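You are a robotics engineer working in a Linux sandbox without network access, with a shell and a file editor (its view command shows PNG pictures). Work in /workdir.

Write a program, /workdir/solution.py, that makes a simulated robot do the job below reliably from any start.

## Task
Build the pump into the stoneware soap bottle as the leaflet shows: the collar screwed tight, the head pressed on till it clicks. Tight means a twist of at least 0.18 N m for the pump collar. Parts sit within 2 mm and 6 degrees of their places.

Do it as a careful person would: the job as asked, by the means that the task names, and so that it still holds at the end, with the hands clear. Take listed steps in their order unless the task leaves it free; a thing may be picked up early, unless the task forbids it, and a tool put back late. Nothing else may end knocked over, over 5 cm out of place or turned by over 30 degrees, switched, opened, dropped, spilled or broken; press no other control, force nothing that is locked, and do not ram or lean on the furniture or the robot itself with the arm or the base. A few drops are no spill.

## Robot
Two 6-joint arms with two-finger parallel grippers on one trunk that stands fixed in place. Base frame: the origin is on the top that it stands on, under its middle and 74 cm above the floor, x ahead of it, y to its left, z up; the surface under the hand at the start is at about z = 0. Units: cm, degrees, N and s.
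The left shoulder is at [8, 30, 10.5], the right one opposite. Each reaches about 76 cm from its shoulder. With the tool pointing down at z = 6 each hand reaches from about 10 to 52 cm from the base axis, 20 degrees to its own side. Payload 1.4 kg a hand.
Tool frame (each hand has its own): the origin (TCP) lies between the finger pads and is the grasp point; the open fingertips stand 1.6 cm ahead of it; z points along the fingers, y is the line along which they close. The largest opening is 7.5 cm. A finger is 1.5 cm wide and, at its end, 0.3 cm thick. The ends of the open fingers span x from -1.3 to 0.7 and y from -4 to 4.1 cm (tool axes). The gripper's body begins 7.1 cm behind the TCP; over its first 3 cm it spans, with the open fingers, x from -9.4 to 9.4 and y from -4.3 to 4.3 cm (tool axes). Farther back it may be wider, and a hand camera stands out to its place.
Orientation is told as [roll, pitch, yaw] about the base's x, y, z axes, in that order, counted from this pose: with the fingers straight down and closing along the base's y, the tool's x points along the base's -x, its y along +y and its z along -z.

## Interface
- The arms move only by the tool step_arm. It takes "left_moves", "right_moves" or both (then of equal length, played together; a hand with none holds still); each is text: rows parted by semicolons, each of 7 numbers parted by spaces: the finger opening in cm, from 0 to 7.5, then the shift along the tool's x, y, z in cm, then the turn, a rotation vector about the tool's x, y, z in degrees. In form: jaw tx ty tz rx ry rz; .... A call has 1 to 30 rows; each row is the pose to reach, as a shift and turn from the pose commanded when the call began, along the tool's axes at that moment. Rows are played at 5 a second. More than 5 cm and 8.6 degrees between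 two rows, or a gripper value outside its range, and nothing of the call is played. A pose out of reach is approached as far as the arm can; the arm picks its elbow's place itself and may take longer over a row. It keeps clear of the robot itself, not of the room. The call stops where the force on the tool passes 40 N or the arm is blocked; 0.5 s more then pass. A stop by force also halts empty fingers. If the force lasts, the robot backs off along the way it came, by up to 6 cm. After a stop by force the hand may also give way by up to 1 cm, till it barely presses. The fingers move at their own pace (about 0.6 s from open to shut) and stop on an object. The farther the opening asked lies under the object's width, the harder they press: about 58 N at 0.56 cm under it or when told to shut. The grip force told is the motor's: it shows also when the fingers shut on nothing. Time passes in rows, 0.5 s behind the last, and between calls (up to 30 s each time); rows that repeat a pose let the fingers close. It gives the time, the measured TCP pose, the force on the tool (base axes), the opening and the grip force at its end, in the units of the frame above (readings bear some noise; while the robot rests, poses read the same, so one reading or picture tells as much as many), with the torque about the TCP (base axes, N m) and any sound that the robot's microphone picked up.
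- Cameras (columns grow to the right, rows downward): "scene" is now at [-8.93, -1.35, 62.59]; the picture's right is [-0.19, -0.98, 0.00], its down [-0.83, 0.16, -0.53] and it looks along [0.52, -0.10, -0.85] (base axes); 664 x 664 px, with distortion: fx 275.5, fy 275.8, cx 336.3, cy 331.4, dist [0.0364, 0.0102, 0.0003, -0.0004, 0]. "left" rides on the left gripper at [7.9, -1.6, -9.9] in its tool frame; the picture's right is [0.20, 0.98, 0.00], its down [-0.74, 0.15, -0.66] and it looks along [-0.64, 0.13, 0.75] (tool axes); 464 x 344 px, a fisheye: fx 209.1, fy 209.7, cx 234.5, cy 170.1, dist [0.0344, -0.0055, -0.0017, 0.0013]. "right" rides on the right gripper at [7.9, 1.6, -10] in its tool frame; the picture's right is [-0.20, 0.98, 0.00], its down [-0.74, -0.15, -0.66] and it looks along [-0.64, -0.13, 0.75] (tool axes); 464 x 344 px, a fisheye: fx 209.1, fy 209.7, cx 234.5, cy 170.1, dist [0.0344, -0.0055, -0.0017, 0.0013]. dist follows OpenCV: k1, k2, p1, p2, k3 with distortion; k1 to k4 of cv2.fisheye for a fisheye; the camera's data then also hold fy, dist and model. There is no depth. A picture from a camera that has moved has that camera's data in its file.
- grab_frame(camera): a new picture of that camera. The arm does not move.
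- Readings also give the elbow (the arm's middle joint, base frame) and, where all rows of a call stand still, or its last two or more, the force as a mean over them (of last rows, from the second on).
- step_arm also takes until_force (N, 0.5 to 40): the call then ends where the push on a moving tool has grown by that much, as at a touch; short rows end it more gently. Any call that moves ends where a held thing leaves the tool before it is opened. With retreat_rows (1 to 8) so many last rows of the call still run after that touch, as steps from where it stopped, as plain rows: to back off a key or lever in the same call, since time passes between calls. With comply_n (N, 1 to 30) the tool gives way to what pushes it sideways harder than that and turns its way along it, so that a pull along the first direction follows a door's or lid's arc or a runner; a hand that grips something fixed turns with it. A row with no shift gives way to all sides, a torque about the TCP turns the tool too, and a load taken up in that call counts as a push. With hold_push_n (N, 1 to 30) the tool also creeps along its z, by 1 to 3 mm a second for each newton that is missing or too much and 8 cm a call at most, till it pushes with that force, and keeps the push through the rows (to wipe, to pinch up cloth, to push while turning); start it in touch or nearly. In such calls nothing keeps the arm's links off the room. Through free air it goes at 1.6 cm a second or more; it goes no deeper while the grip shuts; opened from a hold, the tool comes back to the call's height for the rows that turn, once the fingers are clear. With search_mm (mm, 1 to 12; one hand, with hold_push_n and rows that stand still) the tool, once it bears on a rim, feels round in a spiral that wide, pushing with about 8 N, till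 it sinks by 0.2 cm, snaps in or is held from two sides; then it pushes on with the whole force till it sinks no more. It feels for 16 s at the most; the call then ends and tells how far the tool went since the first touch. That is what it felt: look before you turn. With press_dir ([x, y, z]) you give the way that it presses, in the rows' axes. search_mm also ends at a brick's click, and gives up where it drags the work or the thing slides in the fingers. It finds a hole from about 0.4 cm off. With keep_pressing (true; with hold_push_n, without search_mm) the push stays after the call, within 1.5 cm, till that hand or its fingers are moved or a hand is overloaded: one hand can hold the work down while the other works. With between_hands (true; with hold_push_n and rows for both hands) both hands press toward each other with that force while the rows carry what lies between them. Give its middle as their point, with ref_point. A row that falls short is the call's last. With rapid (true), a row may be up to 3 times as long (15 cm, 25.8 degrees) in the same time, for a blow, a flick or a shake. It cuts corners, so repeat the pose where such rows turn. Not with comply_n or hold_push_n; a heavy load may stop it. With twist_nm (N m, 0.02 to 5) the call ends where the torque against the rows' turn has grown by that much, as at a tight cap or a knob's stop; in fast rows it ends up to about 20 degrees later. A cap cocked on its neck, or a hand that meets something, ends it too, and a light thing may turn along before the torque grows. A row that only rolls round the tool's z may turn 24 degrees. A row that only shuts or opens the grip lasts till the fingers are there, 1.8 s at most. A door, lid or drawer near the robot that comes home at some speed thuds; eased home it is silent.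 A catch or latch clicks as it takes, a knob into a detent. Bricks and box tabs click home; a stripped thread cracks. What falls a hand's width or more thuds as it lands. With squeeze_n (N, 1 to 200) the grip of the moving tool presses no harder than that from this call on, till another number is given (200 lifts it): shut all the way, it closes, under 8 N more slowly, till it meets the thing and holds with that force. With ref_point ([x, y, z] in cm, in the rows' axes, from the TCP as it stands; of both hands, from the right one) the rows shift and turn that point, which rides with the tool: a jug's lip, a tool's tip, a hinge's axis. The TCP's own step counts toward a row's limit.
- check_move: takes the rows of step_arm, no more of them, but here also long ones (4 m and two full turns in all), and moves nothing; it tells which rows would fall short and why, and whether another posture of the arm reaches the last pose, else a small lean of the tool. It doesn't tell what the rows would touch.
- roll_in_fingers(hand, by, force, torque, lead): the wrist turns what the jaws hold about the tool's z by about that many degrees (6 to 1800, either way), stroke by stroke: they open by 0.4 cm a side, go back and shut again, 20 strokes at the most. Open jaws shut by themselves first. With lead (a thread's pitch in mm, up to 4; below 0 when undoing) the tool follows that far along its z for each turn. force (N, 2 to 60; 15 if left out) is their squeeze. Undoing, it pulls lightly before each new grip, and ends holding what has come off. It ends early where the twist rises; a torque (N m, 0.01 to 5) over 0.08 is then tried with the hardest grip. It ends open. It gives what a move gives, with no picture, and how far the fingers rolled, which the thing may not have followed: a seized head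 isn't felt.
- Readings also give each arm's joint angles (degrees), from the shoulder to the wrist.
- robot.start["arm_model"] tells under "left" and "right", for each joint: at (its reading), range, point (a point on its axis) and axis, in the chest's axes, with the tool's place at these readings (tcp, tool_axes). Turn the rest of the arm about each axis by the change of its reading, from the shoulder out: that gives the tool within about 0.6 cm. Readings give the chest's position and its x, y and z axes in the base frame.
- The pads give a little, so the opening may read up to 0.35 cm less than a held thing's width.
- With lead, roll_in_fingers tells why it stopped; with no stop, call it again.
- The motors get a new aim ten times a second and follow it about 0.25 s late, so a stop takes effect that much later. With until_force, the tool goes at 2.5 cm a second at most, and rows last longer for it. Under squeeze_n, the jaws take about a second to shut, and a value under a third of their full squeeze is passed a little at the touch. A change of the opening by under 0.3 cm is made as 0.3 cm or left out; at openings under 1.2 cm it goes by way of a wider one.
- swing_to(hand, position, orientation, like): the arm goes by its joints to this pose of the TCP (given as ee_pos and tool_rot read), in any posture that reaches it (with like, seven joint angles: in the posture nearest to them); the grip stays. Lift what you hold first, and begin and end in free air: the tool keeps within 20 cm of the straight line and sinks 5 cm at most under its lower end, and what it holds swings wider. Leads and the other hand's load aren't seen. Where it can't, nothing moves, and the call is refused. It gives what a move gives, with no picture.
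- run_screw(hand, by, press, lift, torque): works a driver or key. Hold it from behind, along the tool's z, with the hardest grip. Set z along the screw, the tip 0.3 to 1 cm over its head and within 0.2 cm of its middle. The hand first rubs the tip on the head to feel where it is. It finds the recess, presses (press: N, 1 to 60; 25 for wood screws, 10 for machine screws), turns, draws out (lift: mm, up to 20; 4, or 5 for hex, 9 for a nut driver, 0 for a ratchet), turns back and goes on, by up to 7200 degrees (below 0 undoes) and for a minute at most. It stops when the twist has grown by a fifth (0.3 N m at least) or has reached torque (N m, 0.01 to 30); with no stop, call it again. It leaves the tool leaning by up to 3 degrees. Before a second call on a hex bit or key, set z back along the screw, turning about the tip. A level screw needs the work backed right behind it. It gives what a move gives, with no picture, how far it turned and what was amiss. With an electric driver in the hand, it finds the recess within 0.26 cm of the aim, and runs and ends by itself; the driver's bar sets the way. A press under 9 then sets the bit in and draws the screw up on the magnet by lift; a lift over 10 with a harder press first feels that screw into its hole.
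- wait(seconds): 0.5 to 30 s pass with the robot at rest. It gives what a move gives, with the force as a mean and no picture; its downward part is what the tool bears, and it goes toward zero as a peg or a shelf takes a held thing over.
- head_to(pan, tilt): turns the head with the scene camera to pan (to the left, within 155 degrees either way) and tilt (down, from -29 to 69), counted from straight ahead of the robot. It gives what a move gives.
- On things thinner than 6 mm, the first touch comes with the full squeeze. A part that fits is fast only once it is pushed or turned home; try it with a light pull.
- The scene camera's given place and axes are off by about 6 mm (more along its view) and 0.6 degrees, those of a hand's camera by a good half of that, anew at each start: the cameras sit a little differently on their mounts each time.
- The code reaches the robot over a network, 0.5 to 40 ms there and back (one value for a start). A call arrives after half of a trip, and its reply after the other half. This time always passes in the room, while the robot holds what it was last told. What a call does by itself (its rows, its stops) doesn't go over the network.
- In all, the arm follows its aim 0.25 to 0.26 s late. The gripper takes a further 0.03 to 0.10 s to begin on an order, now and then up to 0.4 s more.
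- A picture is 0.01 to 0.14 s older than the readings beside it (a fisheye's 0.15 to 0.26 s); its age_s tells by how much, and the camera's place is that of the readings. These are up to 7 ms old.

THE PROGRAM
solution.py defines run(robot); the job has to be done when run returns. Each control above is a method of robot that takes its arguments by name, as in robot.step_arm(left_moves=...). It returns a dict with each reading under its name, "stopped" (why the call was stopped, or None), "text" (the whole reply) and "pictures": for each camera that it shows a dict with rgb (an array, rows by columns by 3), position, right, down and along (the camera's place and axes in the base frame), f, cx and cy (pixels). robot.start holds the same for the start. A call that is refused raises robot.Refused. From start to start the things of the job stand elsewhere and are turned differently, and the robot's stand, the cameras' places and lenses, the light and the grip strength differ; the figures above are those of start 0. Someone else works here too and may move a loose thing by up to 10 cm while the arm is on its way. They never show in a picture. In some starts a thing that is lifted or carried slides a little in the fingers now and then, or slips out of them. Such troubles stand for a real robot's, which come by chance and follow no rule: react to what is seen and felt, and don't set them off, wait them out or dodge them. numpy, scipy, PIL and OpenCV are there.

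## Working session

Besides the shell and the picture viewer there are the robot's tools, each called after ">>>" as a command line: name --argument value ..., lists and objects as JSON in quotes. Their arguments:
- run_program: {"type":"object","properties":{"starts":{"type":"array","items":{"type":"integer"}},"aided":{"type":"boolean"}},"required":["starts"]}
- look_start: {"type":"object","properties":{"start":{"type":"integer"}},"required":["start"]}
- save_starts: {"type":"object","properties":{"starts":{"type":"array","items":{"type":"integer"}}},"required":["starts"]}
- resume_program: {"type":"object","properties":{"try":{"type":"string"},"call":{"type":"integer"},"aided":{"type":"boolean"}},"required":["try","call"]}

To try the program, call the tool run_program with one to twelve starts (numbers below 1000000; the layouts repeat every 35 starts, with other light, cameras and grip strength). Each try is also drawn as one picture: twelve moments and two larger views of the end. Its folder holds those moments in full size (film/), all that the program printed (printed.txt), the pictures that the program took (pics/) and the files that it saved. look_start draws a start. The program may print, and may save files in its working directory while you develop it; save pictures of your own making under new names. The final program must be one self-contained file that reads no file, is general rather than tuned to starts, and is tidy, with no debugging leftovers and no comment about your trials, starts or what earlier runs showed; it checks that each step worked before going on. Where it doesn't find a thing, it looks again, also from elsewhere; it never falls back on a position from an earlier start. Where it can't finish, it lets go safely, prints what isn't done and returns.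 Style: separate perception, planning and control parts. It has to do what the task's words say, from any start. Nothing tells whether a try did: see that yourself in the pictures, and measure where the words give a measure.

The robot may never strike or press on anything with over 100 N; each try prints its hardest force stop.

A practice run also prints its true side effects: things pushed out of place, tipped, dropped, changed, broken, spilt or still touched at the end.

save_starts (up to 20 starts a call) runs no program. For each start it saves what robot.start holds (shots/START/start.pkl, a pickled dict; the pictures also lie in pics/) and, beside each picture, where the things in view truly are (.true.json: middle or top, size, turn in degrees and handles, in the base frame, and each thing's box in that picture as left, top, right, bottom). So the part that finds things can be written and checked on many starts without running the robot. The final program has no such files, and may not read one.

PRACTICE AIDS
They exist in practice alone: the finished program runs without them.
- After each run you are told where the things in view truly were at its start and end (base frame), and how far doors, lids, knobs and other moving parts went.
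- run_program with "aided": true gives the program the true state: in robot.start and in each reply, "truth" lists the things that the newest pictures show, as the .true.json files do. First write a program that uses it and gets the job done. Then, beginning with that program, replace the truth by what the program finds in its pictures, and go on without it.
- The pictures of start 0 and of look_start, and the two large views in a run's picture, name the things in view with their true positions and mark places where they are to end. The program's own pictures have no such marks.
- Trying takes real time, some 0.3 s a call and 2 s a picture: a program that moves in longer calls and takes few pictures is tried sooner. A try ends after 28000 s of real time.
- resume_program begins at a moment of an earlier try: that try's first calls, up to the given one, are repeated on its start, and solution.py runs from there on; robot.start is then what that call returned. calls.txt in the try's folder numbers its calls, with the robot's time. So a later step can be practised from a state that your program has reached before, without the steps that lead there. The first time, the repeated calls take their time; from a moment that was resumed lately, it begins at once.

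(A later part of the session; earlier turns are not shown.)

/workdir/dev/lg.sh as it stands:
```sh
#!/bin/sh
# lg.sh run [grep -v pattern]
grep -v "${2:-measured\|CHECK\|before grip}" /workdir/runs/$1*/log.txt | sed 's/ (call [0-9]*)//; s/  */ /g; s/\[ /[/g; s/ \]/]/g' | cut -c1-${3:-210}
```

```bash
cd /workdir; grep "END" runs/023_start33/log.txt | cut -c1-150; sh dev/lg.sh 023_start33 "CHECK\|before grip\|fill\|END\|tighten turn\|stroke" 230 | awk '/WAY head/{f=1} f' | head -60
```

```text
[1002 1647s] END TRUE bottle origin [0. 0. 0.] tilt 0 yaw -177.0 (call 1002) bottle [35.7, 3.0, 6.4] tilt 0 yaw -177.0
[1002 1647s] END TRUE gasket origin [-0.3  -0.3  10.46] tilt 0 yaw -44.0 (call 335) bottle [35.7, 3.0, 6.4] tilt 0 yaw -177.0
[1002 1647s] END TRUE barrel origin [-0.3 -0.2  1. ] tilt 0 yaw -26.0 (call 336) bottle [35.7, 3.0, 6.4] tilt 0 yaw -177.0
[1002 1647s] END TRUE ball origin [-0.3 -0.3  7.6] tilt 2 yaw -168.0 (call 240) bottle [35.7, 3.0, 6.4] tilt 0 yaw -177.0
[1002 1647s] END TRUE spring origin [-0.3 -0.3  8.3] tilt 0 yaw 15.0 (call 252) bottle [35.7, 3.0, 6.4] tilt 0 yaw -177.0
[1002 1647s] END TRUE piston origin [ 0.1   0.   10.51] tilt 3 yaw -123.0 (call 1002) bottle [35.7, 3.0, 6.4] tilt 0 yaw -177.0
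[1002 1647s] END TRUE collar origin [0.   0.   9.23] tilt 0 yaw 27.0 (call 1002) bottle [35.7, 3.0, 6.4] tilt 0 yaw -177.0
[1002 1647s] END TRUE head origin [ 1.8  0.8 13.2] tilt 29 yaw 124.0 (call 1002) bottle [35.7, 3.0, 6.4] tilt 0 yaw -177.0
[525 896s] WAY head cost 2.6 right 0 lean 75 open 3.8600000000000003 cpu 114
[529 903s] measured #79 pics [209] | head 0.70/118 t68.8 err [-0.22 -0.01 -0.02] T68
[539 918s] gripped head pad off [0.07 -0.12 0.13] gap 2.47 q [42. 2. 41. 61. -12. 19.] lag [0.38 -1.29 0.15 0.75 -0.04 0.6]
[544 929s] measured #80 pics [211] | bottle 0.73/103 t0.0 err [0.24 0.03 -0.] | piston 0.54/21 t0.9 err [0.23 0.04 -0.03] | collar 0.76/81 t0.8 err [0.2 0.05 -0.01]
[549 938s] measured #81 pics [213, 214] | bottle 0.77/154 t0.0 err [0.21 0.03 -0.] | piston 0.75/52 t1.0 err [0.19 0.02 -0.05] | collar 0.60/150 t0.9 err [0.14 -0.01 -0.01] | head 0.67/201 t0.8 err [0.1 -0.11 -0.] T3
[552 940s] measured #82 pics [215, 216] | bottle 0.73/155 t0.1 err [0.2 -0.01 -0.] | piston 0.57/51 t1.0 err [0.19 -0.05 -0.04] | collar 0.61/155 t0.8 err [0.13 -0.05 -0.01] | head 0.65/201 t0.6 err [0.15 -0.19 -0.07] T3
[552 940s] gate head off [0.09 0.06 -0.46] turn [-0.22 0.57 0.] gap 2.47 TRUE head origin [1.3 1.2 15.] tilt 3 yaw 131.0 bottle [35.7, 3.0, 6.4] tilt 0 yaw -177.0
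[558 945s] measured #83 pics [217, 218] | bottle 0.82/155 t0.0 err [0.2 0.02 -0.] | piston 0.61/48 t0.9 err [0.21 0.02 -0.04] | collar 0.61/153 t0.8 err [0.14 -0.02 -0.] | head 0.62/196 t4.8 err [0.17 -0.15 -0.05] T7
[558 945s] gate head off [0.02 0.17 -0.39] turn [2.06 4.35 0.] gap 2.47 TRUE head origin [1.3 1.3 15.] tilt 7 yaw 132.0 bottle [35.7, 3.0, 6.4] tilt 0 yaw -177.0
[561 948s] measured #84 pics [219, 220] | bottle 0.73/159 t0.0 err [0.21 0. -0.] | piston 0.70/47 t1.0 err [0.21 -0.02 -0.04] | collar 0.63/157 t0.8 err [0.15 -0.02 -0.] | head 0.65/200 t0.9 err [0.13 -0.15 -0.05] T3
[561 948s] gate head off [-0.14 0.08 -0.14] turn [0.34 0.82 0.] gap 2.47 TRUE head origin [1.1 1.2 15.3] tilt 3 yaw 132.0 bottle [35.7, 3.0, 6.4] tilt 0 yaw -177.0
[564 949s] measured #85 pics [221, 222] | bottle 0.70/148 t0.0 err [0.23 -0.02 -0.] | piston 0.57/43 t1.0 err [0.23 -0.04 -0.03] | collar 0.58/160 t0.8 err [0.17 -0.04 -0.] | head 0.61/197 t1.0 err [0.16 -0.16 -0.05] T2
[564 949s] gate head off [0.49 -0.27 -0.52] turn [-0.83 0.59 0.] gap 2.47 TRUE head origin [1.7 0.8 14.] tilt 2 yaw 131.0 bottle [35.7, 3.0, 6.4] tilt 0 yaw -177.0
[572 958s] measured #86 pics [223, 224] | bottle 0.66/163 t0.0 err [0.22 -0.06 -0.] | piston 0.70/41 t1.0 err [0.18 -0.08 -0.03] | collar 0.66/158 t0.8 err [0.17 -0.09 -0.] | head 0.63/199 t0.2 err [0.16 -0.2 -0.05] T2
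[572 958s] gate head off [0.25 0.13 -0.25] turn [-0.11 0.15 0.] gap 2.47 TRUE head origin [1.4 1.2 14.3] tilt 2 yaw 131.0 bottle [35.7, 3.0, 6.4] tilt 0 yaw -177.0
[580 966s] measured #87 pics [225, 226] | bottle 0.68/163 t0.0 err [0.22 -0.07 -0.] | piston 0.69/48 t1.0 err [0.19 -0.05 -0.04] | collar 0.66/154 t0.8 err [0.18 -0.08 0.01] | head 0.67/200 t0.8 err [0.18 -0.2 -0.] T2
[580 966s] gate head off [0.27 0.21 0.19] turn [0.75 0.09 0.] gap 2.47 TRUE head origin [1.4 1.3 14.7] tilt 2 yaw 132.0 bottle [35.7, 3.0, 6.4] tilt 0 yaw -177.0
[588 974s] measured #88 pics [227, 228] | bottle 0.61/155 t0.0 err [0.21 -0.06 -0.] | piston 0.71/45 t1.0 err [0.18 -0.07 -0.04] | collar 0.63/161 t0.8 err [0.16 -0.09 -0.01] | head 0.62/197 t0.4 err [0.19 -0.16 0.02]
[588 974s] gate head off [0.18 -0.14 -0.16] turn [-0.34 0.23 0.] gap 2.47 TRUE head origin [1.3 0.9 14.3] tilt 1 yaw 132.0 bottle [35.7, 3.0, 6.4] tilt 0 yaw -177.0
[596 984s] measured #89 pics [229, 230] | bottle 0.66/152 t0.0 err [0.22 -0.06 -0.] | piston 0.71/45 t1.0 err [0.19 -0.08 -0.04] | collar 0.67/162 t0.8 err [0.17 -0.09 -0.] | head 0.68/197 t0.8 err [0.19 -0.15 0.01]
[596 984s] gate head off [0.07 -0.22 -0.09] turn [-0.63 -0.47 -0.] gap 2.47 TRUE head origin [1.2 0.8 14.4] tilt 1 yaw 131.0 bottle [35.7, 3.0, 6.4] tilt 0 yaw -177.0
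[604 992s] measured #90 pics [231, 232] | bottle 0.69/157 t0.0 err [0.23 -0.09 -0.] | piston 0.51/38 t1.0 err [0.21 -0.09 -0.03] | collar 0.66/161 t0.8 err [0.18 -0.12 0.] | head 0.62/201 t1.0 err [0.16 -0.18 0.07] T3
[604 992s] gate head off [0.1 -0.03 -0.31] turn [0.18 1.03 0.] gap 2.47 TRUE head origin [1.3 1. 14.1] tilt 3 yaw 132.0 bottle [35.7, 3.0, 6.4] tilt 0 yaw -177.0
[612 1001s] measured #91 pics [233, 234] | bottle 0.61/152 t0.1 err [0.23 -0.16 0.] | piston 0.45/35 t0.9 err [0.16 -0.12 -0.13] T4 | collar 0.67/155 t0.8 err [0.19 -0.19 0.02] | head 0.65/202 t1.0 err [0.2 -0.24 0.] T3
[612 1001s] gate head off [0.09 -0.15 -0.48] turn [-0.07 0.94 0.] gap 2.47 TRUE head origin [1.3 0.8 14.] tilt 3 yaw 131.0 bottle [35.7, 3.0, 6.4] tilt 0 yaw -177.0
[620 1012s] dipped head [-0.22] lag [0.2 2.55 1.82 3.23 8.1 0.52] TRUE head origin [1.5 0.8 14.] tilt 3 yaw 130.0 bottle [35.7, 3.0, 6.4] tilt 0 yaw -177.0
[624 1014s] measured #92 pics [235, 236] | bottle 0.63/149 t0.0 err [0.25 -0.09 -0.] | piston 0.75/48 t1.0 err [0.23 -0.11 -0.04] | collar 0.65/152 t0.8 err [0.21 -0.07 0.01] | head 0.62/199 t1.0 err [0.12 -0.4 -0.12] T3
[624 1014s] gate head off [0.33 -0.7 -0.42] turn [-0.77 -0.66 -0.] gap 2.47 TRUE head origin [1.6 0.5 14.2] tilt 3 yaw 129.0 bottle [35.7, 3.0, 6.4] tilt 0 yaw -177.0
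[632 1022s] measured #93 pics [237, 238] | bottle 0.65/171 t0.0 err [0.22 -0.06 -0.] | piston 0.69/49 t1.0 err [0.18 -0.08 -0.04] | collar 0.70/163 t0.8 err [0.15 -0.08 -0.01] | head 0.63/202 t0.2 err [0.14 -0.17 0.07] T3
[632 1022s] gate head off [0.29 0.01 0.08] turn [-0.2 0.21 -0.] gap 2.47 TRUE head origin [1.5 1. 14.5] tilt 3 yaw 130.0 bottle [35.7, 3.0, 6.4] tilt 0 yaw -177.0
[640 1031s] measured #94 pics [239, 240] | bottle 0.65/154 t0.1 err [0.18 -0.18 -0.] | piston 0.35/34 t1.0 err [0.25 -0.02 -0.13] T4 | collar 0.66/158 t0.9 err [0.12 -0.12 -0.07] | head 0.59/199 t0.9 err [0.17 -0.15 0.08] T2
[640 1031s] gate head off [-0.05 -0.15 -0.5] turn [-0.96 0.13 -0.] gap 2.47 TRUE head origin [1.1 0.7 13.9] tilt 2 yaw 130.0 bottle [35.7, 3.0, 6.4] tilt 1 yaw -177.0
[648 1040s] measured #95 pics [241, 242] | bottle 0.63/152 t0.0 err [0.2 -0.11 -0.] | piston 0.77/44 t1.0 err [0.18 -0.13 -0.04] | collar 0.64/157 t0.8 err [0.13 -0.11 -0.02] | head 0.65/200 t1.6 err [0.06 -0.18 0.09] T3
[648 1040s] gate head off [-0.11 -0.27 -0.16] turn [-1.19 1.16 0.] gap 2.47 TRUE head origin [1.2 0.7 14.2] tilt 3 yaw 130.0 bottle [35.7, 3.0, 6.4] tilt 0 yaw -177.0
[656 1049s] measured #96 pics [243, 244] | bottle 0.64/174 t0.0 err [0.23 -0.13 -0.] | piston 0.65/48 t1.0 err [0.21 -0.15 -0.04] | collar 0.70/158 t0.8 err [0.18 -0.15 0.01] | head 0.67/203 t2.8 err [0.17 -0.28 0.03] T4
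[656 1049s] gate head off [0.2 0.14 -0.02] turn [2.71 -0.44 0.] gap 2.47 TRUE head origin [1.4 1.1 14.5] tilt 4 yaw 130.0 bottle [35.7, 3.0, 6.4] tilt 0 yaw -177.0
[664 1058s] measured #97 pics [245, 246] | bottle 0.61/167 t0.0 err [0.23 -0.08 -0.] | piston 0.65/49 t1.0 err [0.21 -0.11 -0.03] | collar 0.72/165 t0.8 err [0.18 -0.1 -0.01] | head 0.64/201 t1.1 err [0.09 -0.31 0.01] T3
[664 1058s] gate head off [0.4 -0.06 -0.19] turn [0.98 0.49 0.] gap 2.47 TRUE head origin [1.7 1. 14.3] tilt 3 yaw 129.0 bottle [35.7, 3.0, 6.4] tilt 0 yaw -177.0
[672 1066s] measured #98 pics [247, 248] | bottle 0.63/156 t0.0 err [0.22 -0.1 -0.] | piston 0.70/47 t1.0 err [0.21 -0.11 -0.04] | collar 0.63/160 t0.9 err [0.14 -0.1 -0.03] | head 0.59/197 t0.8 err [-0.03 -0.15 0.01] T2
[672 1066s] gate head off [-0.03 -0.32 -0.18] turn [0.28 0.77 0.] gap 2.47 TRUE head origin [1.4 0.6 14.3] tilt 2 yaw 129.0 bottle [35.7, 3.0, 6.4] tilt 0 yaw -177.0
[680 1077s] dipped head [-0.32] lag [0.58 2.44 2.12 2.45 8.09 -0.46] TRUE head origin [1.4 0.8 13.9] tilt 7 yaw 128.0 bottle [35.7, 3.0, 6.4] tilt 0 yaw -177.0
[682 1079s] pressed [0.6 0.1 14.3] 13.58
[683 1081s] pressed [-0.3 -0.8 19.2] 13.57
[684 1082s] pressed [-0.4 -0.8 22.] 13.51
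[685 1083s] pressed [0.6 -1.9 24.5] 13.29
[686 1085s] pressed [0.9 0.1 24.2] 12.28
[687 1086s] pressed [2. -0.2 25.7] 11.72
[688 1087s] pressed [2.1 2.9 29.3] 11.68
[689 1088s] NOTE step_arm stopped in row 4 (right hand): the arm was blocked (hand on something outside); the commanded pose is now the measured one ['stops so far: 1', 'stopped in row 4 (right hand): the arm was blocked (hand on 
[690 1090s] NOTE step_arm None ['stops so far: 1']
[691 1091s] NOTE step_arm None ['stops so far: 1']
[692 1093s] NOTE step_arm None ['stops so far: 1']
[693 1094s] NOTE step_arm None ['stops so far: 1']
[695 1094s] measured #99 pics [249, 250] | bottle 0.82/108 t0.0 err [0.27 -0.01 0.] | piston 0.81/18 t0.9 err [0.17 -0.03 -0.13] T3 | collar 0.52/146 t0.8 err [0.24 0.01 0.01] | head 0.25/179 t3.1 err [-0.22 -0.02 -0.] T29
[697 1094s] measured #100 pics [251, 252] | bottle 0.81/108 t0.0 err [0.26 -0.01 -0.] | piston 0.71/18 t0.9 err [0.17 -0.03 -0.13] T3 | collar 0.55/147 t0.8 err [0.23 0. 0.01] | head 0.24/182 t2.7 err [-0.25 -0. 0.06] T29
[697 1094s] SAYS the head is not to be seen in its place
[698 1097s] NOTE step_arm None ['stops so far: 1']
[699 1098s] NOTE step_arm None ['stops so far: 1']
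[700 1100s] NOTE step_arm None ['stops so far: 1']
[701 1100s] found bottle NONE
```

```bash
cd /workdir && sh dev/lg.sh 023_start22 "measured\|CHECK\|before grip\|gate\|fill\|rival\|tighten turn\|stroke" 170 | head -60
```

```text
[0 0s] found bottle fit 0.84 at [31.99 7.8 1.] t0 err [-0.06 0.25 -0.2]
[13 13s] found barrel fit 0.70 at [45.44 -6.2 1.53] t83 err [-0.25 0.21 -0.01] T84
[13 13s] found collar fit 0.80 at [41.7 -14.56 3.47] t101 err [-0.63 0.33 0.5]
[13 13s] found head fit 0.74 at [31.89 -19.66 0.57] t45 err [-3.31 0.42 1.18] T180
[13 13s] found piston fit 0.78 at [23.45 1.12 1.22] t6 err [-0.39 0.21 0.]
[13 13s] found spring fit 0.73 at [44.45 -7.72 0.27] t27 err [0.17 0.08 0.15]
[20 25s] found bottle NONE
[23 30s] found bottle fit 0.80 at [30.16 2.69 1.] t0 err [-0.44 0.23 -0.2]
[23 30s] SAYS the bottle has been moved
[39 62s] found barrel fit 0.70 at [45.56 -6.36 1.57] t83 err [-0.14 0.02 0.] T84
[39 62s] found collar fit 0.75 at [42.78 -13.63 1.18] t1 err [0. -0.11 -0.05]
[39 62s] found head fit 0.63 at [32.6 -20.72 2.2] t177 err [-0.35 -0.04 -0.07] T180
[39 62s] found piston fit 0.79 at [23.57 1.08 1.18] t2 err [-0.14 0.12 -0.03]
[39 62s] found spring fit 0.73 at [44.08 -8.09 0.03] t7 err [0.12 -0.05 0.02]
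[42 75s] WAY gasket cost 0.2 left 0 lean 15 open 4.22 cpu 24
[49 88s] gripped gasket pad off [0.08 -0.06 -0.16] gap 2.9 q [-50. -6. 41. 41. 1. -5.] lag [-0.15 0.16 0.1 -0.39 -0.19 -0.75]
[57 104s] found bottle fit 0.50 at [33.79 5.32 1.] t0 err [3.18 2.85 -0.2]
[78 127s] SEAT gasket [0.02 -0.03 0.72] TRUE gasket origin [0. 0. 10.46] tilt 0 yaw -118.0 bottle [29.3, 3.2, 6.4] tilt 0 yaw 120.0
[79 127s] found bottle fit 0.49 at [37.36 5.04 1.] t0 err [6.75 2.58 -0.2]
[87 146s] WAY barrel cost 1.7 right 0 lean 75 open 4.2 cpu 35
[100 169s] gripped barrel pad off [0.03 -0.02 0.01] gap 2.88 q [44. 41. -22. 76. -11. 75.] lag [-0.03 -0.03 0.03 0.81 -0.19 0.16]
[137 215s] SEAT barrel [0.01 0.04 0.48] TRUE barrel origin [0.1 0. 1.] tilt 0 yaw -153.0 bottle [29.2, 3.3, 6.4] tilt 0 yaw 120.0
[142 223s] WAY ball cost 0.2 left 0 lean 15 open 2.5 cpu 47
[152 246s] gripped ball pad off [-0.01 0.1 -0.05] gap 1.1 q [-65. 23. 5. 54. -12. 54.] lag [-0.09 0.87 0.13 -0.36 0.47 0.17]
[154 247s] found bottle fit 0.65 at [30.32 2.49 1.] t0 err [-0.19 -0.08 -0.2]
[159 263s] found bottle fit 0.56 at [33.26 5.59 1.] t0 err [2.76 3.02 -0.2]
[171 277s] found bottle fit 0.53 at [32.94 5.16 1.] t0 err [2.44 2.59 -0.2]
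[173 284s] inside ball pic 86 [0.61 0.29] TRUE ball origin [0. 0. 7.6] tilt 19 yaw -13.0 bottle [29.2, 3.3, 6.4] tilt 0 yaw 120.0
[174 284s] found bottle fit 0.53 at [33.04 5.44 1.] t0 err [2.53 2.87 -0.2]
[176 290s] found bottle fit 0.54 at [33.33 5.74 1.] t0 err [2.82 3.17 -0.2]
[181 303s] WAY spring cost 0.7 right 0 lean 23 open 2.75 cpu 61
[188 316s] gripped spring pad off [0.11 0.12 -0.02] gap 1.45 q [34. 26. 5. 40. -10. 27.] lag [0.08 1.06 0.09 -0.48 -0.15 -0.64]
[211 341s] dipped spring [-0.22] lag [-0.05 1.02 -0.03 0.31 0.11 -0.09] TRUE spring origin [0.1 0. 11.7] tilt 11 yaw -93.0 bottle [29.2, 3.3, 6.4] tilt 0 yaw 120.0
[217 346s] dipped spring [-0.5] lag [-0.08 0.9 -0.08 0.25 0.19 -0.09] TRUE spring origin [0.1 0.1 11.2] tilt 12 yaw -93.0 bottle [29.2, 3.3, 6.4] tilt 0 yaw 120.0
[223 356s] inside spring pic 114 [2.01 0.11] TRUE spring origin [0. 0.1 8.3] tilt 0 yaw -89.0 bottle [29.2, 3.3, 6.4] tilt 0 yaw 120.0
[228 369s] WAY piston cost 0.3 left 0 lean 30 open 2.2800000000000002 cpu 77
[230 373s] found bottle NONE
[238 390s] gripped piston pad off [0.03 0.03 -0.01] gap 0.88 q [-80. 28. 8. 67. 26. 65.] lag [0.24 0.08 0.11 -0.09 0.17 0.08]
[240 392s] found bottle fit 0.33 at [35.43 15.48 1.] t0 err [4.93 12.91 -0.2]
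[243 398s] found bottle fit 0.37 at [35.76 15.76 1.] t0 err [5.25 13.19 -0.2]
[269 431s] dipped piston [-0.73] lag [0.04 0.69 0.1 0.15 0.17 -0.09] TRUE piston origin [0.1 -0.1 11.11] tilt 4 yaw 125.0 bottle [29.2, 3.3, 6.4] tilt 0 yaw 120.0
[274 436s] SEAT piston [0.04 -0.03 0.61] TRUE piston origin [0. -0.1 10.51] tilt 0 yaw 124.0 bottle [29.2, 3.3, 6.4] tilt 0 yaw 120.0
[279 448s] WAY collar cost 0.2 right 0 lean 23 open 5.06 cpu 92
[287 465s] gripped collar pad off [0.07 -0.04 0.12] gap 3.73 q [29. 25. 3. 57. -20. 74.] lag [-0. -1.44 0.21 -0.3 -0.7 0.38]
[308 490s] dipped collar [-0.73] lag [0. 0.68 -0.06 0.05 0.03 0.23] TRUE collar origin [0.1 0.1 11.04] tilt 1 yaw 98.0 bottle [29.2, 3.3, 6.4] tilt 0 yaw 120.0
[313 495s] SEAT collar [0.01 0.02 0.53] TRUE collar origin [0. 0. 10.14] tilt 0 yaw 98.0 bottle [29.2, 3.3, 6.4] tilt 0 yaw 120.0
[431 714s] TIGHTENING Strokes(cost=np.float64(2.095819239664911), hand='left', lean=np.int64(60), spin=np.int64(15), angle=30) [31.01 1.59 8.58] [-0.45 0.78 -0.42]
[439 731s] found bottle fit 0.44 at [25.1 -13.11 1.] t0 err [-5.41 -15.57 -0.2]
[472 776s] found bottle fit 0.60 at [26.25 -11.85 1.] t0 err [-4.16 -14.31 -0.2]
[476 789s] WAY head cost 3.7 right spare lean 180 open 3.0 cpu 118
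[487 810s] gripped head pad off [0.01 0.03 0.03] gap 1.57 q [31. 5. 32. 54. -0. -80.] lag [-0.18 0.07 0.1 -0.76 -0.15 0.1]
[489 812s] handover 0.58 [35.07 -10.14 14.36]
[504 838s] gripped head pad off [-0.15 0.04 -0.25] gap 2.48 q [-38. 31. -18. 54. -55. 53.] lag [-0.24 1.2 0.38 -0.49 0.92 -0.31]
[541 888s] dipped head [-0.41] lag [-0.14 2.68 1.68 1.34 6.44 -0.25] TRUE head origin [0. -1.7 13.6] tilt 1 yaw -1.0 bottle [29.1, 3.2, 6.4] tilt 0 yaw 117.0
[543 890s] pressed [-0.9 1.3 12.7] 13.47
[544 892s] pressed [-0.9 1. 16.8] 13.34
[545 893s] pressed [-1. 1.4 19.] 13.37
[546 894s] pressed [0.1 1. 20.4] 13.12
[547 896s] NOTE step_arm None ['heard: snap']
[553 902s] SEAT head [0.02 0.06 1.67] TRUE head origin [0. -1.6 13.] tilt 2 yaw -1.0 bottle [29.1, 3.2, 6.4] tilt 0 yaw 117.0
```

```bash
cd /workdir; wc -l src/* dev/*; ls runs | tail -20
```

```text
   178 src/10_geometry.py
   195 src/20_shapes.py
   253 src/30_vision.py
    93 src/31_kinds.py
   107 src/32_calibration.py
   196 src/34_eyes.py
   438 src/36_finder.py
   175 src/40_planning.py
    36 src/42_survey.py
   283 src/44_grasps.py
   272 src/50_control.py
   489 src/60_work.py
   199 src/70_job.py
    32 dev/aided.py
     2 dev/build.sh
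   104 dev/core.py
    22 dev/e2.py
    25 dev/e3.py
    18 dev/e4.py
    25 dev/e5.py
    23 dev/e6.py
    21 dev/e7.py
    28 dev/e8.py
    19 dev/e9.py
   136 dev/harness.py
    48 dev/kin.py
     3 dev/lg.sh
    49 dev/loc.py
    15 dev/mont.py
    45 dev/s1.py
    19 dev/s2.py
    35 dev/shape.py
    24 dev/truth.py
    53 dev/vis.py
    19 dev/x1.py
    37 dev/x2.py
    97 dev/xlib.py
  3813 total
016_start20
016_start8
017_start8
018_start8
019_start8
020_start20
020_start8
021_start0
021_start12
021_start15
021_start19
021_start2
021_start21
021_start22
021_start3
021_start33
021_start7
022_start19
023_start22
023_start33
```

```bash
cd /workdir; cat src/60_work.py
```

```text
# ======================================================================================
# CONTROL 2: getting about, taking parts and putting them in
# ======================================================================================


def note(*words):
    pass


class Mover:
    """Takes the hands from place to place."""

    def __init__(self, link, eyes, finder):
        self.link, self.arms, self.eyes, self.finder = link, link.arms, eyes, finder
        self.room, self.things = eyes.room, eyes.room.things
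        self.planner = Planner(self.room, self.arms)
        self.watcher = None

    def other(self, arm):
        return self.arms[OTHER[arm.hand]]

    def posture(self, arm, tool):
        q = self.planner.joints(arm.hand, tool, -2)
        if q is None:
            raise Trouble(f"the {arm.hand} arm does not reach")
        return q

    def _drive(self, arm, goal, need):
        """Follows a route with this much room, if there is one; tells whether the arm arrived."""
        if not self.room.steadied and self.finder.bottle_has_moved():
            raise Trouble("the bottle has been moved")
        if not arm.counted:
            arm.recount()
        route = self.planner.route(arm.hand, goal, need) if self.planner.clearance(arm.hand, goal) > 0.3 else None
        return bool(route) and arm.follow(route, pace=2.8 if arm.held else 3.5, hold=2)

    def travel(self, arm, goal):
        for need in (2.0, 2.0, 1.2, 0.6):
            if self._drive(arm, goal, need):
                return
            note("no way", arm.hand, need, self.planner.clearance(arm.hand, goal), self.planner.clearance(arm.hand, arm.angles))
            if not self.room.steadied:
                self.park(self.other(arm))
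        raise Trouble(f"the {arm.hand} arm finds no way")

    def park(self, arm):
        rest = self.planner.rest(arm.hand)
        if arm is self.watcher:
            self.watcher = None
        return np.abs(arm.angles - rest).max() < 3 or self._drive(arm, rest, 2.0) or self._drive(arm, rest, 0.8)

    def make_room(self, arm, tools, gap):
        """Parks the other arm if it is near any of these poses."""
        figures = [arm.figure(self.posture(arm, tool), gap) for tool in tools]
        if min(spheres_apart(figure.spheres, self.other(arm).standing.spheres) for figure in figures) < 6:
            self.park(self.other(arm))

    def withdraw(self, arm):
        """Takes a hand straight out of a tight place: upwards, or backwards where that is roomier."""
        def roominess(way):
            postures = [self.planner.joints(arm.hand, shifted(arm.tool, way * far), -2) for far in (0.7, 1.5, 3)]
            return sum(-9 if q is None else min(1, self.planner.clearance(arm.hand, q)) for q in postures)

        for _ in range(5):
            if self.planner.clearance(arm.hand, arm.angles) > 1.2:
                return
            way = UP if arm.held else max((UP, -arm.tool[:3, 2]), key=roominess)
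            if not arm.line(shifted(arm.tool, way * 3)):
                return

    def look_at(self, arm, points, distances, elevations, skip=(), earlier=()):
        """A picture that has some points in plain view, from another side than the earlier ones; or None."""
        target, screens = points.mean(0), [self.other(arm).standing, *self.room.obstacles(skip)]

        def cost(spot):
            q, eye = spot
            turn = min([60] + [angle_between(eye - target, picture.eye - target) for picture in earlier])
            return sweep(q - arm.angles) - 200 * self.planner.view(arm.hand, q, points, screens).mean() - 1.5 * turn

        spots = self.planner.lookouts(arm.hand, target, distances, elevations, 2.0, 16)
        if not spots:
            return None
        self.travel(arm, min(spots, key=cost)[0])
        return self.eyes.look(arm.hand)

    def post(self, arm, target, tall, tools):
        """Sends the other hand to where its camera sees the target from the side while arm takes these poses."""
        other, self.watcher = self.other(arm), None
        goal = self.planner.post(other.hand, target, tall, [arm.figure(self.posture(arm, tool)) for tool in tools])
        if goal is None:
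            self.park(other)
        else:
            if self.planner.clearance(other.hand, goal) < 2:
                self.park(arm)
            self.travel(other, goal)
            self.watcher = other

    def pictures(self, arm):
        return [self.eyes.look(each.hand) for each in (self.watcher, arm) if each]


class Handler(Mover):
    """Takes parts, passes them from hand to hand and sets them down."""

    GRIP_GAUGE = np.diag(1 / np.array([0.1, 0.1, 0.09, 2, 2, 2]))

    def __init__(self, link, eyes, finder):
        super().__init__(link, eyes, finder)
        self.grasps = Grasps(self.planner)

    def shut_on(self, arm, name, pinch, squeeze=None):
        arm.fingers(pinch.jaw, squeeze or pinch.squeeze, 8)
        if abs(arm.gap - pinch.width) > 0.45:
            arm.fingers(pinch.width + 1.3, 200)
            raise Missed(f"the fingers did not get hold of the {name}")

    def examine(self, thing):
        """Looks at a loose part from close by till it is clear how it lies."""
        points, pictures = apply(thing.pose, thing.kind.shell), []
        arm = self.arms["left" if points[:, 1].mean() > 0 else "right"]
        self.park(self.other(arm))
        near = 10.5 + thing.kind.radius * 0.7
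        for _ in range(4):
            picture = (self.look_at(arm, points, (near, near + 4), (35, 75), [thing], pictures)
                       or self.look_at(arm, points, (near + 4, near + 14), (30, 90), [thing], pictures))
            if picture is None:
                return
            pictures.append(picture)
            sure = self.finder.confirm(thing, pictures)
            if sure is None:
                raise Lost(f"the {thing.kind.name} is not where it was seen", pictures)
            if sure:
                return

    def take(self, step):
        thing = self.things[step.name]
        self.examine(thing)
        way = self.grasps.way(step, thing)
        if way is None:
            raise Lost(f"no hand can get at the {step.name}")
        note("way", step, way)
        arm = self.arms[way.hand]
        self.make_room(arm, [thing.pose @ way.hold], way.opening)
        arm.fingers(way.opening, 200)
        self.travel(arm, self.posture(arm, shifted(thing.pose @ way.hold, UP * way.rise)))
        for _ in range(3):
            picture = self.eyes.look(arm.hand)
            if not self.finder.refine(thing, picture):
                raise Lost(f"the {step.name} is not where it was seen", [picture])
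            tool = thing.pose @ way.hold
            if np.linalg.norm(arm.miss(shifted(tool, UP * way.rise), PAD)[:2]) < 0.45:
                break
            arm.line(shifted(tool, UP * way.rise))
        arm.line(shifted(tool, UP * 0.35))
        arm.settle(tool, PAD, self.GRIP_GAUGE)
        if way.pinch.overhang < 0.1:
            arm.dip(0.3)
            arm.relax()
        note("before grip", step, arm, tool)
        self.shut_on(arm, step.name, way.pinch)
        note("gripped", step, arm, tool)
        arm.hold(thing, way.pinch)
        arm.line(shifted(arm.tool, UP * (way.rise + 1)))
        self.withdraw(arm)
        if arm.gap < way.pinch.jaw + 0.12:
            self.eyes.sight(arm, [self.eyes.look(arm.hand)], True)
            if thing.support < 0.3:
                arm.release().pose = tool @ inverse(way.hold)
                arm.fingers(way.opening, 200)
                raise Missed(f"the {step.name} has not come up with the fingers")
        return arm

    def sight(self, arm, unsure=False):
        self.eyes.sight(arm, self.pictures(arm), unsure)

    def hand_over(self, giver, step):
        """Passes the held part to the other hand, which grips it from its other end."""
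        taker, thing, self.watcher = self.other(giver), giver.held, None
        self.sight(giver, True)
        plan = self.grasps.handover(step, giver.hand, giver.pinch, inverse(thing.seat))
        if plan is None:
            self.set_down(giver)
            raise Trouble(f"the {step.name} can't be passed to the other hand")
        note("handover", plan.cost, plan.place[:3, 3])
        self.make_room(giver, [plan.place @ inverse(thing.seat)], giver.gap)
        self.travel(giver, self.posture(giver, plan.place @ inverse(thing.seat)))
        taker.fingers(plan.pinch.width + 1.2, 200)
        self.travel(taker, self.posture(taker, backed(thing.pose @ plan.hold, 4)))
        self.watcher = taker
        for distance in (2.2, 0, 0):
            self.sight(giver, distance > 0)
            tool = backed(thing.pose @ plan.hold, distance)
            if np.linalg.norm(difference(tool, taker.tool)[:3]) > 0.6:
                taker.line(tool)
            taker.settle(tool, PAD, self.GRIP_GAUGE / (1 + distance / 2))
        note("before grip", step, taker, tool)
        self.shut_on(taker, step.name, plan.pinch)
        note("gripped", step, taker, tool)
        taker.hold(giver.release(), plan.pinch)
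        giver.fingers(giver.pinch.width + 0.9, rows=4)
        giver.line(backed(giver.tool, 4))
        self.watcher = giver
        self.sight(taker, True)
        return taker

    def set_down(self, arm):
        """Puts the held part on a free spot of the board."""
        tool = self.grasps.setting_down(arm.hand, arm.held)
        if tool is None:
            raise Trouble(f"there is no place to put the {arm.held.kind.name}")
        self.make_room(arm, [tool], arm.gap)
        self.travel(arm, self.posture(arm, shifted(tool, UP * 3)))
        arm.line(shifted(tool, UP * 0.3))
        arm.dip(0.45)
        arm.release()
        arm.relax()
        arm.fingers(arm.pinch.width + 1, rows=4)
        arm.line(shifted(arm.tool, UP * 4))

    def ready(self, arm, step):
        """The hand that holds the part well for putting it in, after handovers if need be."""
        for _ in range(3):
            if arm.pinch in step.pinches and self.grasps.fitting(arm.hand, step, inverse(arm.held.seat))[0] < np.inf:
                return arm
            arm = self.hand_over(arm, step)
        self.set_down(arm)
        raise Trouble(f"the {step.name} is held too awkwardly")


class Fitter(Handler):
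    """Puts held parts into the bottle."""

    def mouth(self, step):
        guide = self.things[step.guide]
        return apply(guide.pose, UP * guide.kind.shell[:, 2].max())

    def height(self, thing):
        return apply(inverse(self.things["bottle"].pose), thing.position)[2]

    def goal(self, arm, step, height, spin=None):
        """The tool's pose that has the held part in line with its guide, at this height."""
        bottle, mouth = self.things["bottle"], self.mouth(step)
        turn = rot_between(arm.held.axis, bottle.axis) @ arm.held.pose[:3, :3] if spin is None else rot_z(spin)
        return pose(mouth + bottle.axis * (height - (mouth - bottle.position) @ bottle.axis), turn) @ inverse(arm.held.seat)

    def sight_over_bottle(self, arm, unsure=False):
        self.sight(arm, unsure)
        bottle = self.things["bottle"]
        if bottle.points > 60 and bottle.support < 0.2:
            raise BottleLost("the bottle is not where it was")

    def line_up(self, arm, step, gate, hover=0.0, aim=(0, 0, 0), unsure=False):
        """Brings the held part into a gate. With hover, a dip by that much will centre it."""
        height, centre, tolerance = gate
        for attempt in range(7):
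            self.sight_over_bottle(arm, unsure and not attempt)
            point = apply(arm.held.seat, UP * centre)
            arc = arm.rates(apply(arm.tool, point))[:, 1]
            goal = shifted(self.goal(arm, step, height), arc[:3] * hover / arc[2] + aim)
            gauge = arm.gauge(tolerance, 0.25 if hover else max(0.13, 1.5 * tolerance), 1.5 if hover else 2.0)
            note("gate", step, arm, goal, -arm.miss(goal, point)[:3])
            if excess(gauge @ arm.miss(goal, point)).max() < 1 + attempt / 10:
                return
            arm.settle(goal, point, gauge / 0.9, 6)

    def enter(self, arm, step):
        """Dips the part into a tight opening. Where it rests on the rim instead, it is lifted and aimed anew."""
        rim = step.rim[0]
        arm.line(self.goal(arm, step, rim + HOVER + 0.1))
        for attempt in range(10):
            aim = rot_z(137.5 * attempt)[:, 0] * 0.045 * np.sqrt(max(0, attempt - 1))
            self.line_up(arm, step, step.rim, HOVER, aim)
            arm.dip(self.height(arm.held) - rim + 0.55)
            if step.kind is HEAD:
                arm.press(PUSH * 8)
            else:
                self.sight_over_bottle(arm)
            note("dipped", step, arm, self.height(arm.held) - rim)
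            if self.height(arm.held) < rim - 0.25:
                return
            if step.kind is HEAD:
                arm.relax()
            arm.dip(self.height(arm.held) - rim - HOVER)
        raise Trouble(f"the {step.name} does not go in")

    def press_home(self, arm, step):
        """Presses harder and harder till the part clicks."""
        self.link.heard = ""
        arm.fingers(0, 45)
        for _ in range(8):
            if not arm.press(PUSH * 3.5) or "snap" in self.link.heard or "click" in self.link.heard:
                break
            note("pressed", arm.force, self.height(arm.held))
        arm.relax()
        arm.relax()

    def put_in(self, arm, step):
        _, spin = self.grasps.fitting(arm.hand, step, inverse(arm.held.seat))
        high = step.gates[0][0]
        self.post(arm, self.mouth(step), 2 * step.kind.radius,
                  [self.goal(arm, step, z, spin) for z in (high + 2, step.release, (high + step.release) / 2)])
        if self.watcher and not self.eyes.measure_bottle([self.eyes.look(self.watcher.hand)]):
            raise BottleLost("the bottle is not where it was")
        self.travel(arm, self.posture(arm, self.goal(arm, step, high + 1.5, spin)))
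        self.sight_over_bottle(arm, True)
        if step.kind is not BALL and angle_between(arm.held.axis, UP) > 15:
            raise Trouble(f"the {step.name} has tipped in the fingers")
        for gate in step.gates:
            if not arm.line(self.goal(arm, step, gate[0] + 0.1)):
                raise Trouble(f"the {step.name} can't be brought over the bottle")
            self.line_up(arm, step, gate)
        if step.rim:
            self.enter(arm, step)
        if step.kind is HEAD:
            self.press_home(arm, step)
        elif self.height(arm.held) > step.release + 0.25:
            arm.dip(self.height(arm.held) - step.release)
        arm.release()
        arm.fingers(arm.pinch.width + 1, rows=4)
        arm.line(shifted(arm.tool, UP * 3.5))

    def look_at_seat(self, arm, step):
        part = self.things[step.name]
        across, tilt = (0.15, 3) if step.kind is GASKET else (0.05, 2.5)
        for sink in (0.2, 0.8):
            pictures = self.pictures(arm)
            if self.eyes.measure_built(part, pictures, sink, tilt, across):
                break
            part.seat = part.home
        else:
            raise Lost(f"the {step.name} is not to be seen in its place")
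        off, rise = np.linalg.norm(part.seat[:2, 3]), part.seat[2, 3] - step.seat
        note("seat", step, off, rise, angle_between(part.seat[:3, 2], UP))
        if off > 0.3 + across or rise > 0.2 or angle_between(part.seat[:3, 2], UP) > 6:
            raise Trouble(f"the {step.name} does not sit in its place")

    def look_inside(self, arm, step):
        for viewer in (arm, self.other(arm), arm):
            picture = self.look_at(viewer, self.mouth(step)[None], (8.5, 14), (85, 90), [self.things["barrel"]])
            if picture:
                self.eyes.measure(self.eyes.assembly(), [picture])
                lodged = self.finder.lodged_spring(picture) if step.kind is SPRING else None
                if lodged is not None:
                    self.things[step.name].pose = lodged
                    raise Trouble("the spring has lodged in the barrel's mouth")
                if self.finder.is_inside(step.kind, picture):
                    return
            self.park(viewer)
        raise Lost(f"the {step.name} is not to be seen in the barrel")


class Screwer(Fitter):
    """Screws the collar down."""

    LEFT_OVER = 70  # degrees of thread that are left for the hand that tightens
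    TWIST = 0.42  # N m, well over what counts as tight, since the readings are rough

    def swivel(self, arm, start, angle, **options):
        """Turns the tool on about the bottle's axis till it is at this angle from start, anticlockwise
        from above. With the collar in its fingers it follows the thread."""
        foot, turn = self.things["bottle"].position, difference(arm.tool, start)[5]
        lead = UP * THREAD_PITCH / 360 * (arm.jaw == 0)
        return arm.follow([self.posture(arm, shifted(turned(start, rot_z(each), foot), lead * each))
                           for each in np.linspace(turn, angle, int(abs(angle - turn) / 6.5) + 2)[1:]], 3, **options)

    def collar_grip(self, step, plan, turn=0.0):
        return pose(self.things[step.name].position) @ step.pinch.hold(plan.spin - turn, plan.lean)

    def thread_left(self, arm, step):
        """By how many degrees the collar has still to turn, going by its height."""
        collar = self.things[step.name]
        if not self.eyes.measure_built(collar, self.pictures(arm), 0.15, 1):
            raise Trouble("the collar is not to be seen on the bottle")
        note("stroke", step, arm, self.height(collar))
        return (self.height(collar) - COLLAR_TIGHT) / THREAD_PITCH * 360

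    def grip_collar(self, arm, step, plan):
        tool = self.collar_grip(step, plan)
        if np.abs(difference(tool, arm.tool)).max() > 0.6:
            arm.line(tool)
        arm.settle(tool, PAD, np.diag(1 / np.array([0.1, 0.1, 0.2, 1.5, 1.5, 5])), 5)
        self.shut_on(arm, step.name, step.pinch, 40)
        return arm.tool

    def swing_back(self, arm, step, plan):
        turn = wrap(heading(self.collar_grip(step, plan)[:3, 1]) - heading(arm.tool[:3, 1]))
        self.swivel(arm, arm.tool, turn)

    def run_down(self, step):
        """Turns the collar nearly home in long strokes, bearing down on it to keep the bottle still."""
        plan = self.grasps.spinning(step)
        if plan is None:
            return
        arm, opening = self.arms[plan.hand], step.pinch.width + 1.2
        self.post(arm, self.things[step.name].position + UP, 2,
                  [shifted(self.collar_grip(step, plan, share * plan.angle), UP * rise)
                   for share, rise in ((0, 4), (0, 0), (0.25, 0), (0.75, 0), (1, 0), (1, 4), (0.5, 0))])
        arm.fingers(opening, 200)
        self.travel(arm, self.posture(arm, shifted(self.collar_grip(step, plan), UP * 3.5)))
        lefts = [self.thread_left(arm, step)]
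        while lefts[-1] > self.LEFT_OVER + 25 and (len(lefts) < 6 or lefts[-6] - lefts[-1] > 1.5 * plan.angle):
            start, angle = self.grip_collar(arm, step, plan), min(plan.angle, lefts[-1] - self.LEFT_OVER)
            arm.press(PUSH * 14)
            self.swivel(arm, start, -angle, wrench=PUSH * 14)
            arm.relax()
            arm.fingers(opening)
            self.swing_back(arm, step, plan)
            lefts.append(self.thread_left(arm, step))
        arm.line(shifted(arm.tool, UP * 3.5))

    def twist(self, arm):
        """The torque on a hand about the bottle's axis."""
        lever = (arm.position - self.things["bottle"].position) / 100
        return arm.moment[2] + np.cross(lever, arm.force)[2]

    def steady(self, holder, tool):
        """Takes hold of the bottle's body."""
        bottle = self.things["bottle"]
        offset = tool[:3, 3] - bottle.position
        holder.fingers(7.5, 200)
        self.travel(holder, self.posture(holder, backed(tool, 5)))
        for distance in (2.5, 0):
            self.eyes.measure(self.eyes.assembly(), self.pictures(holder))
            tool = pose(bottle.position + offset, tool[:3, :3])
            holder.line(backed(tool, distance))
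        holder.settle(tool, PAD, self.GRIP_GAUGE / 1.5)
        self.shut_on(holder, "bottle", BODY_PINCH)
        self.room.steadied = holder

    def unsteady(self):
        holder, self.room.steadied = self.room.steadied, None
        holder.relax()
        holder.fingers(7.5, 200, 4)
        holder.line(backed(holder.tool, 5))

    def twist_stroke(self, arm, holder, start, longest):
        """Turns the collar step by step, both arms braced for the torque; tells whether it got tight."""
        braced = turn = firm = twist = 0
        while turn < longest:
            turn = -difference(arm.tool, start)[5] + (3 if twist < 0.12 else 1)
            self.swivel(arm, start, -turn, wrench=np.eye(6)[5] * -braced, hold=2)
            twist = self.twist(arm)
            note("tighten", turn, twist, self.twist(holder), arm, holder, start)
            firm += min(twist, -self.twist(holder)) > 0.7 * self.TWIST
            if twist >= self.TWIST or firm > 7:
                return True
            if twist > max(0.12, braced):
                holder.press(np.eye(6)[5] * (twist - braced), 1)
                braced = twist
        return False

    def tighten(self, step):
        """Turns the collar tight with one hand while the other holds the bottle."""
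        plan, hold = self.grasps.tightening(step) or (None, None)
        if plan is None:
            raise Trouble("the hands can't get at the bottle and the collar together")
        arm, opening = self.arms[plan.hand], step.pinch.width + 1.2
        holder, self.watcher = self.other(arm), None
        note("tightening", plan, hold)
        self.park(holder)
        arm.fingers(opening, 200)
        self.travel(arm, self.posture(arm, backed(self.collar_grip(step, plan), 4)))
        self.watcher = arm
        self.steady(holder, hold)
        self.watcher = holder
        left, tight = self.thread_left(arm, step), False
        for _ in range(int((max(left, 0) + 200) / plan.angle) + 1):
            tight = self.twist_stroke(arm, holder, self.grip_collar(arm, step, plan), plan.angle)
            for _ in range(2):
                arm.relax()
                holder.relax()
            arm.fingers(opening)
            if tight:
                break
            self.swing_back(arm, step, plan)
            self.thread_left(arm, step)
        arm.line(backed(arm.tool, 4))
        self.unsteady()
        if not tight:
            raise Trouble("the collar does not get tight")
        return arm

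    def screw(self, step):
        self.run_down(step)
        arm = self.tighten(step)
        if self.thread_left(arm, step) > 200:
            raise Trouble("the collar has stuck before it is home")
```

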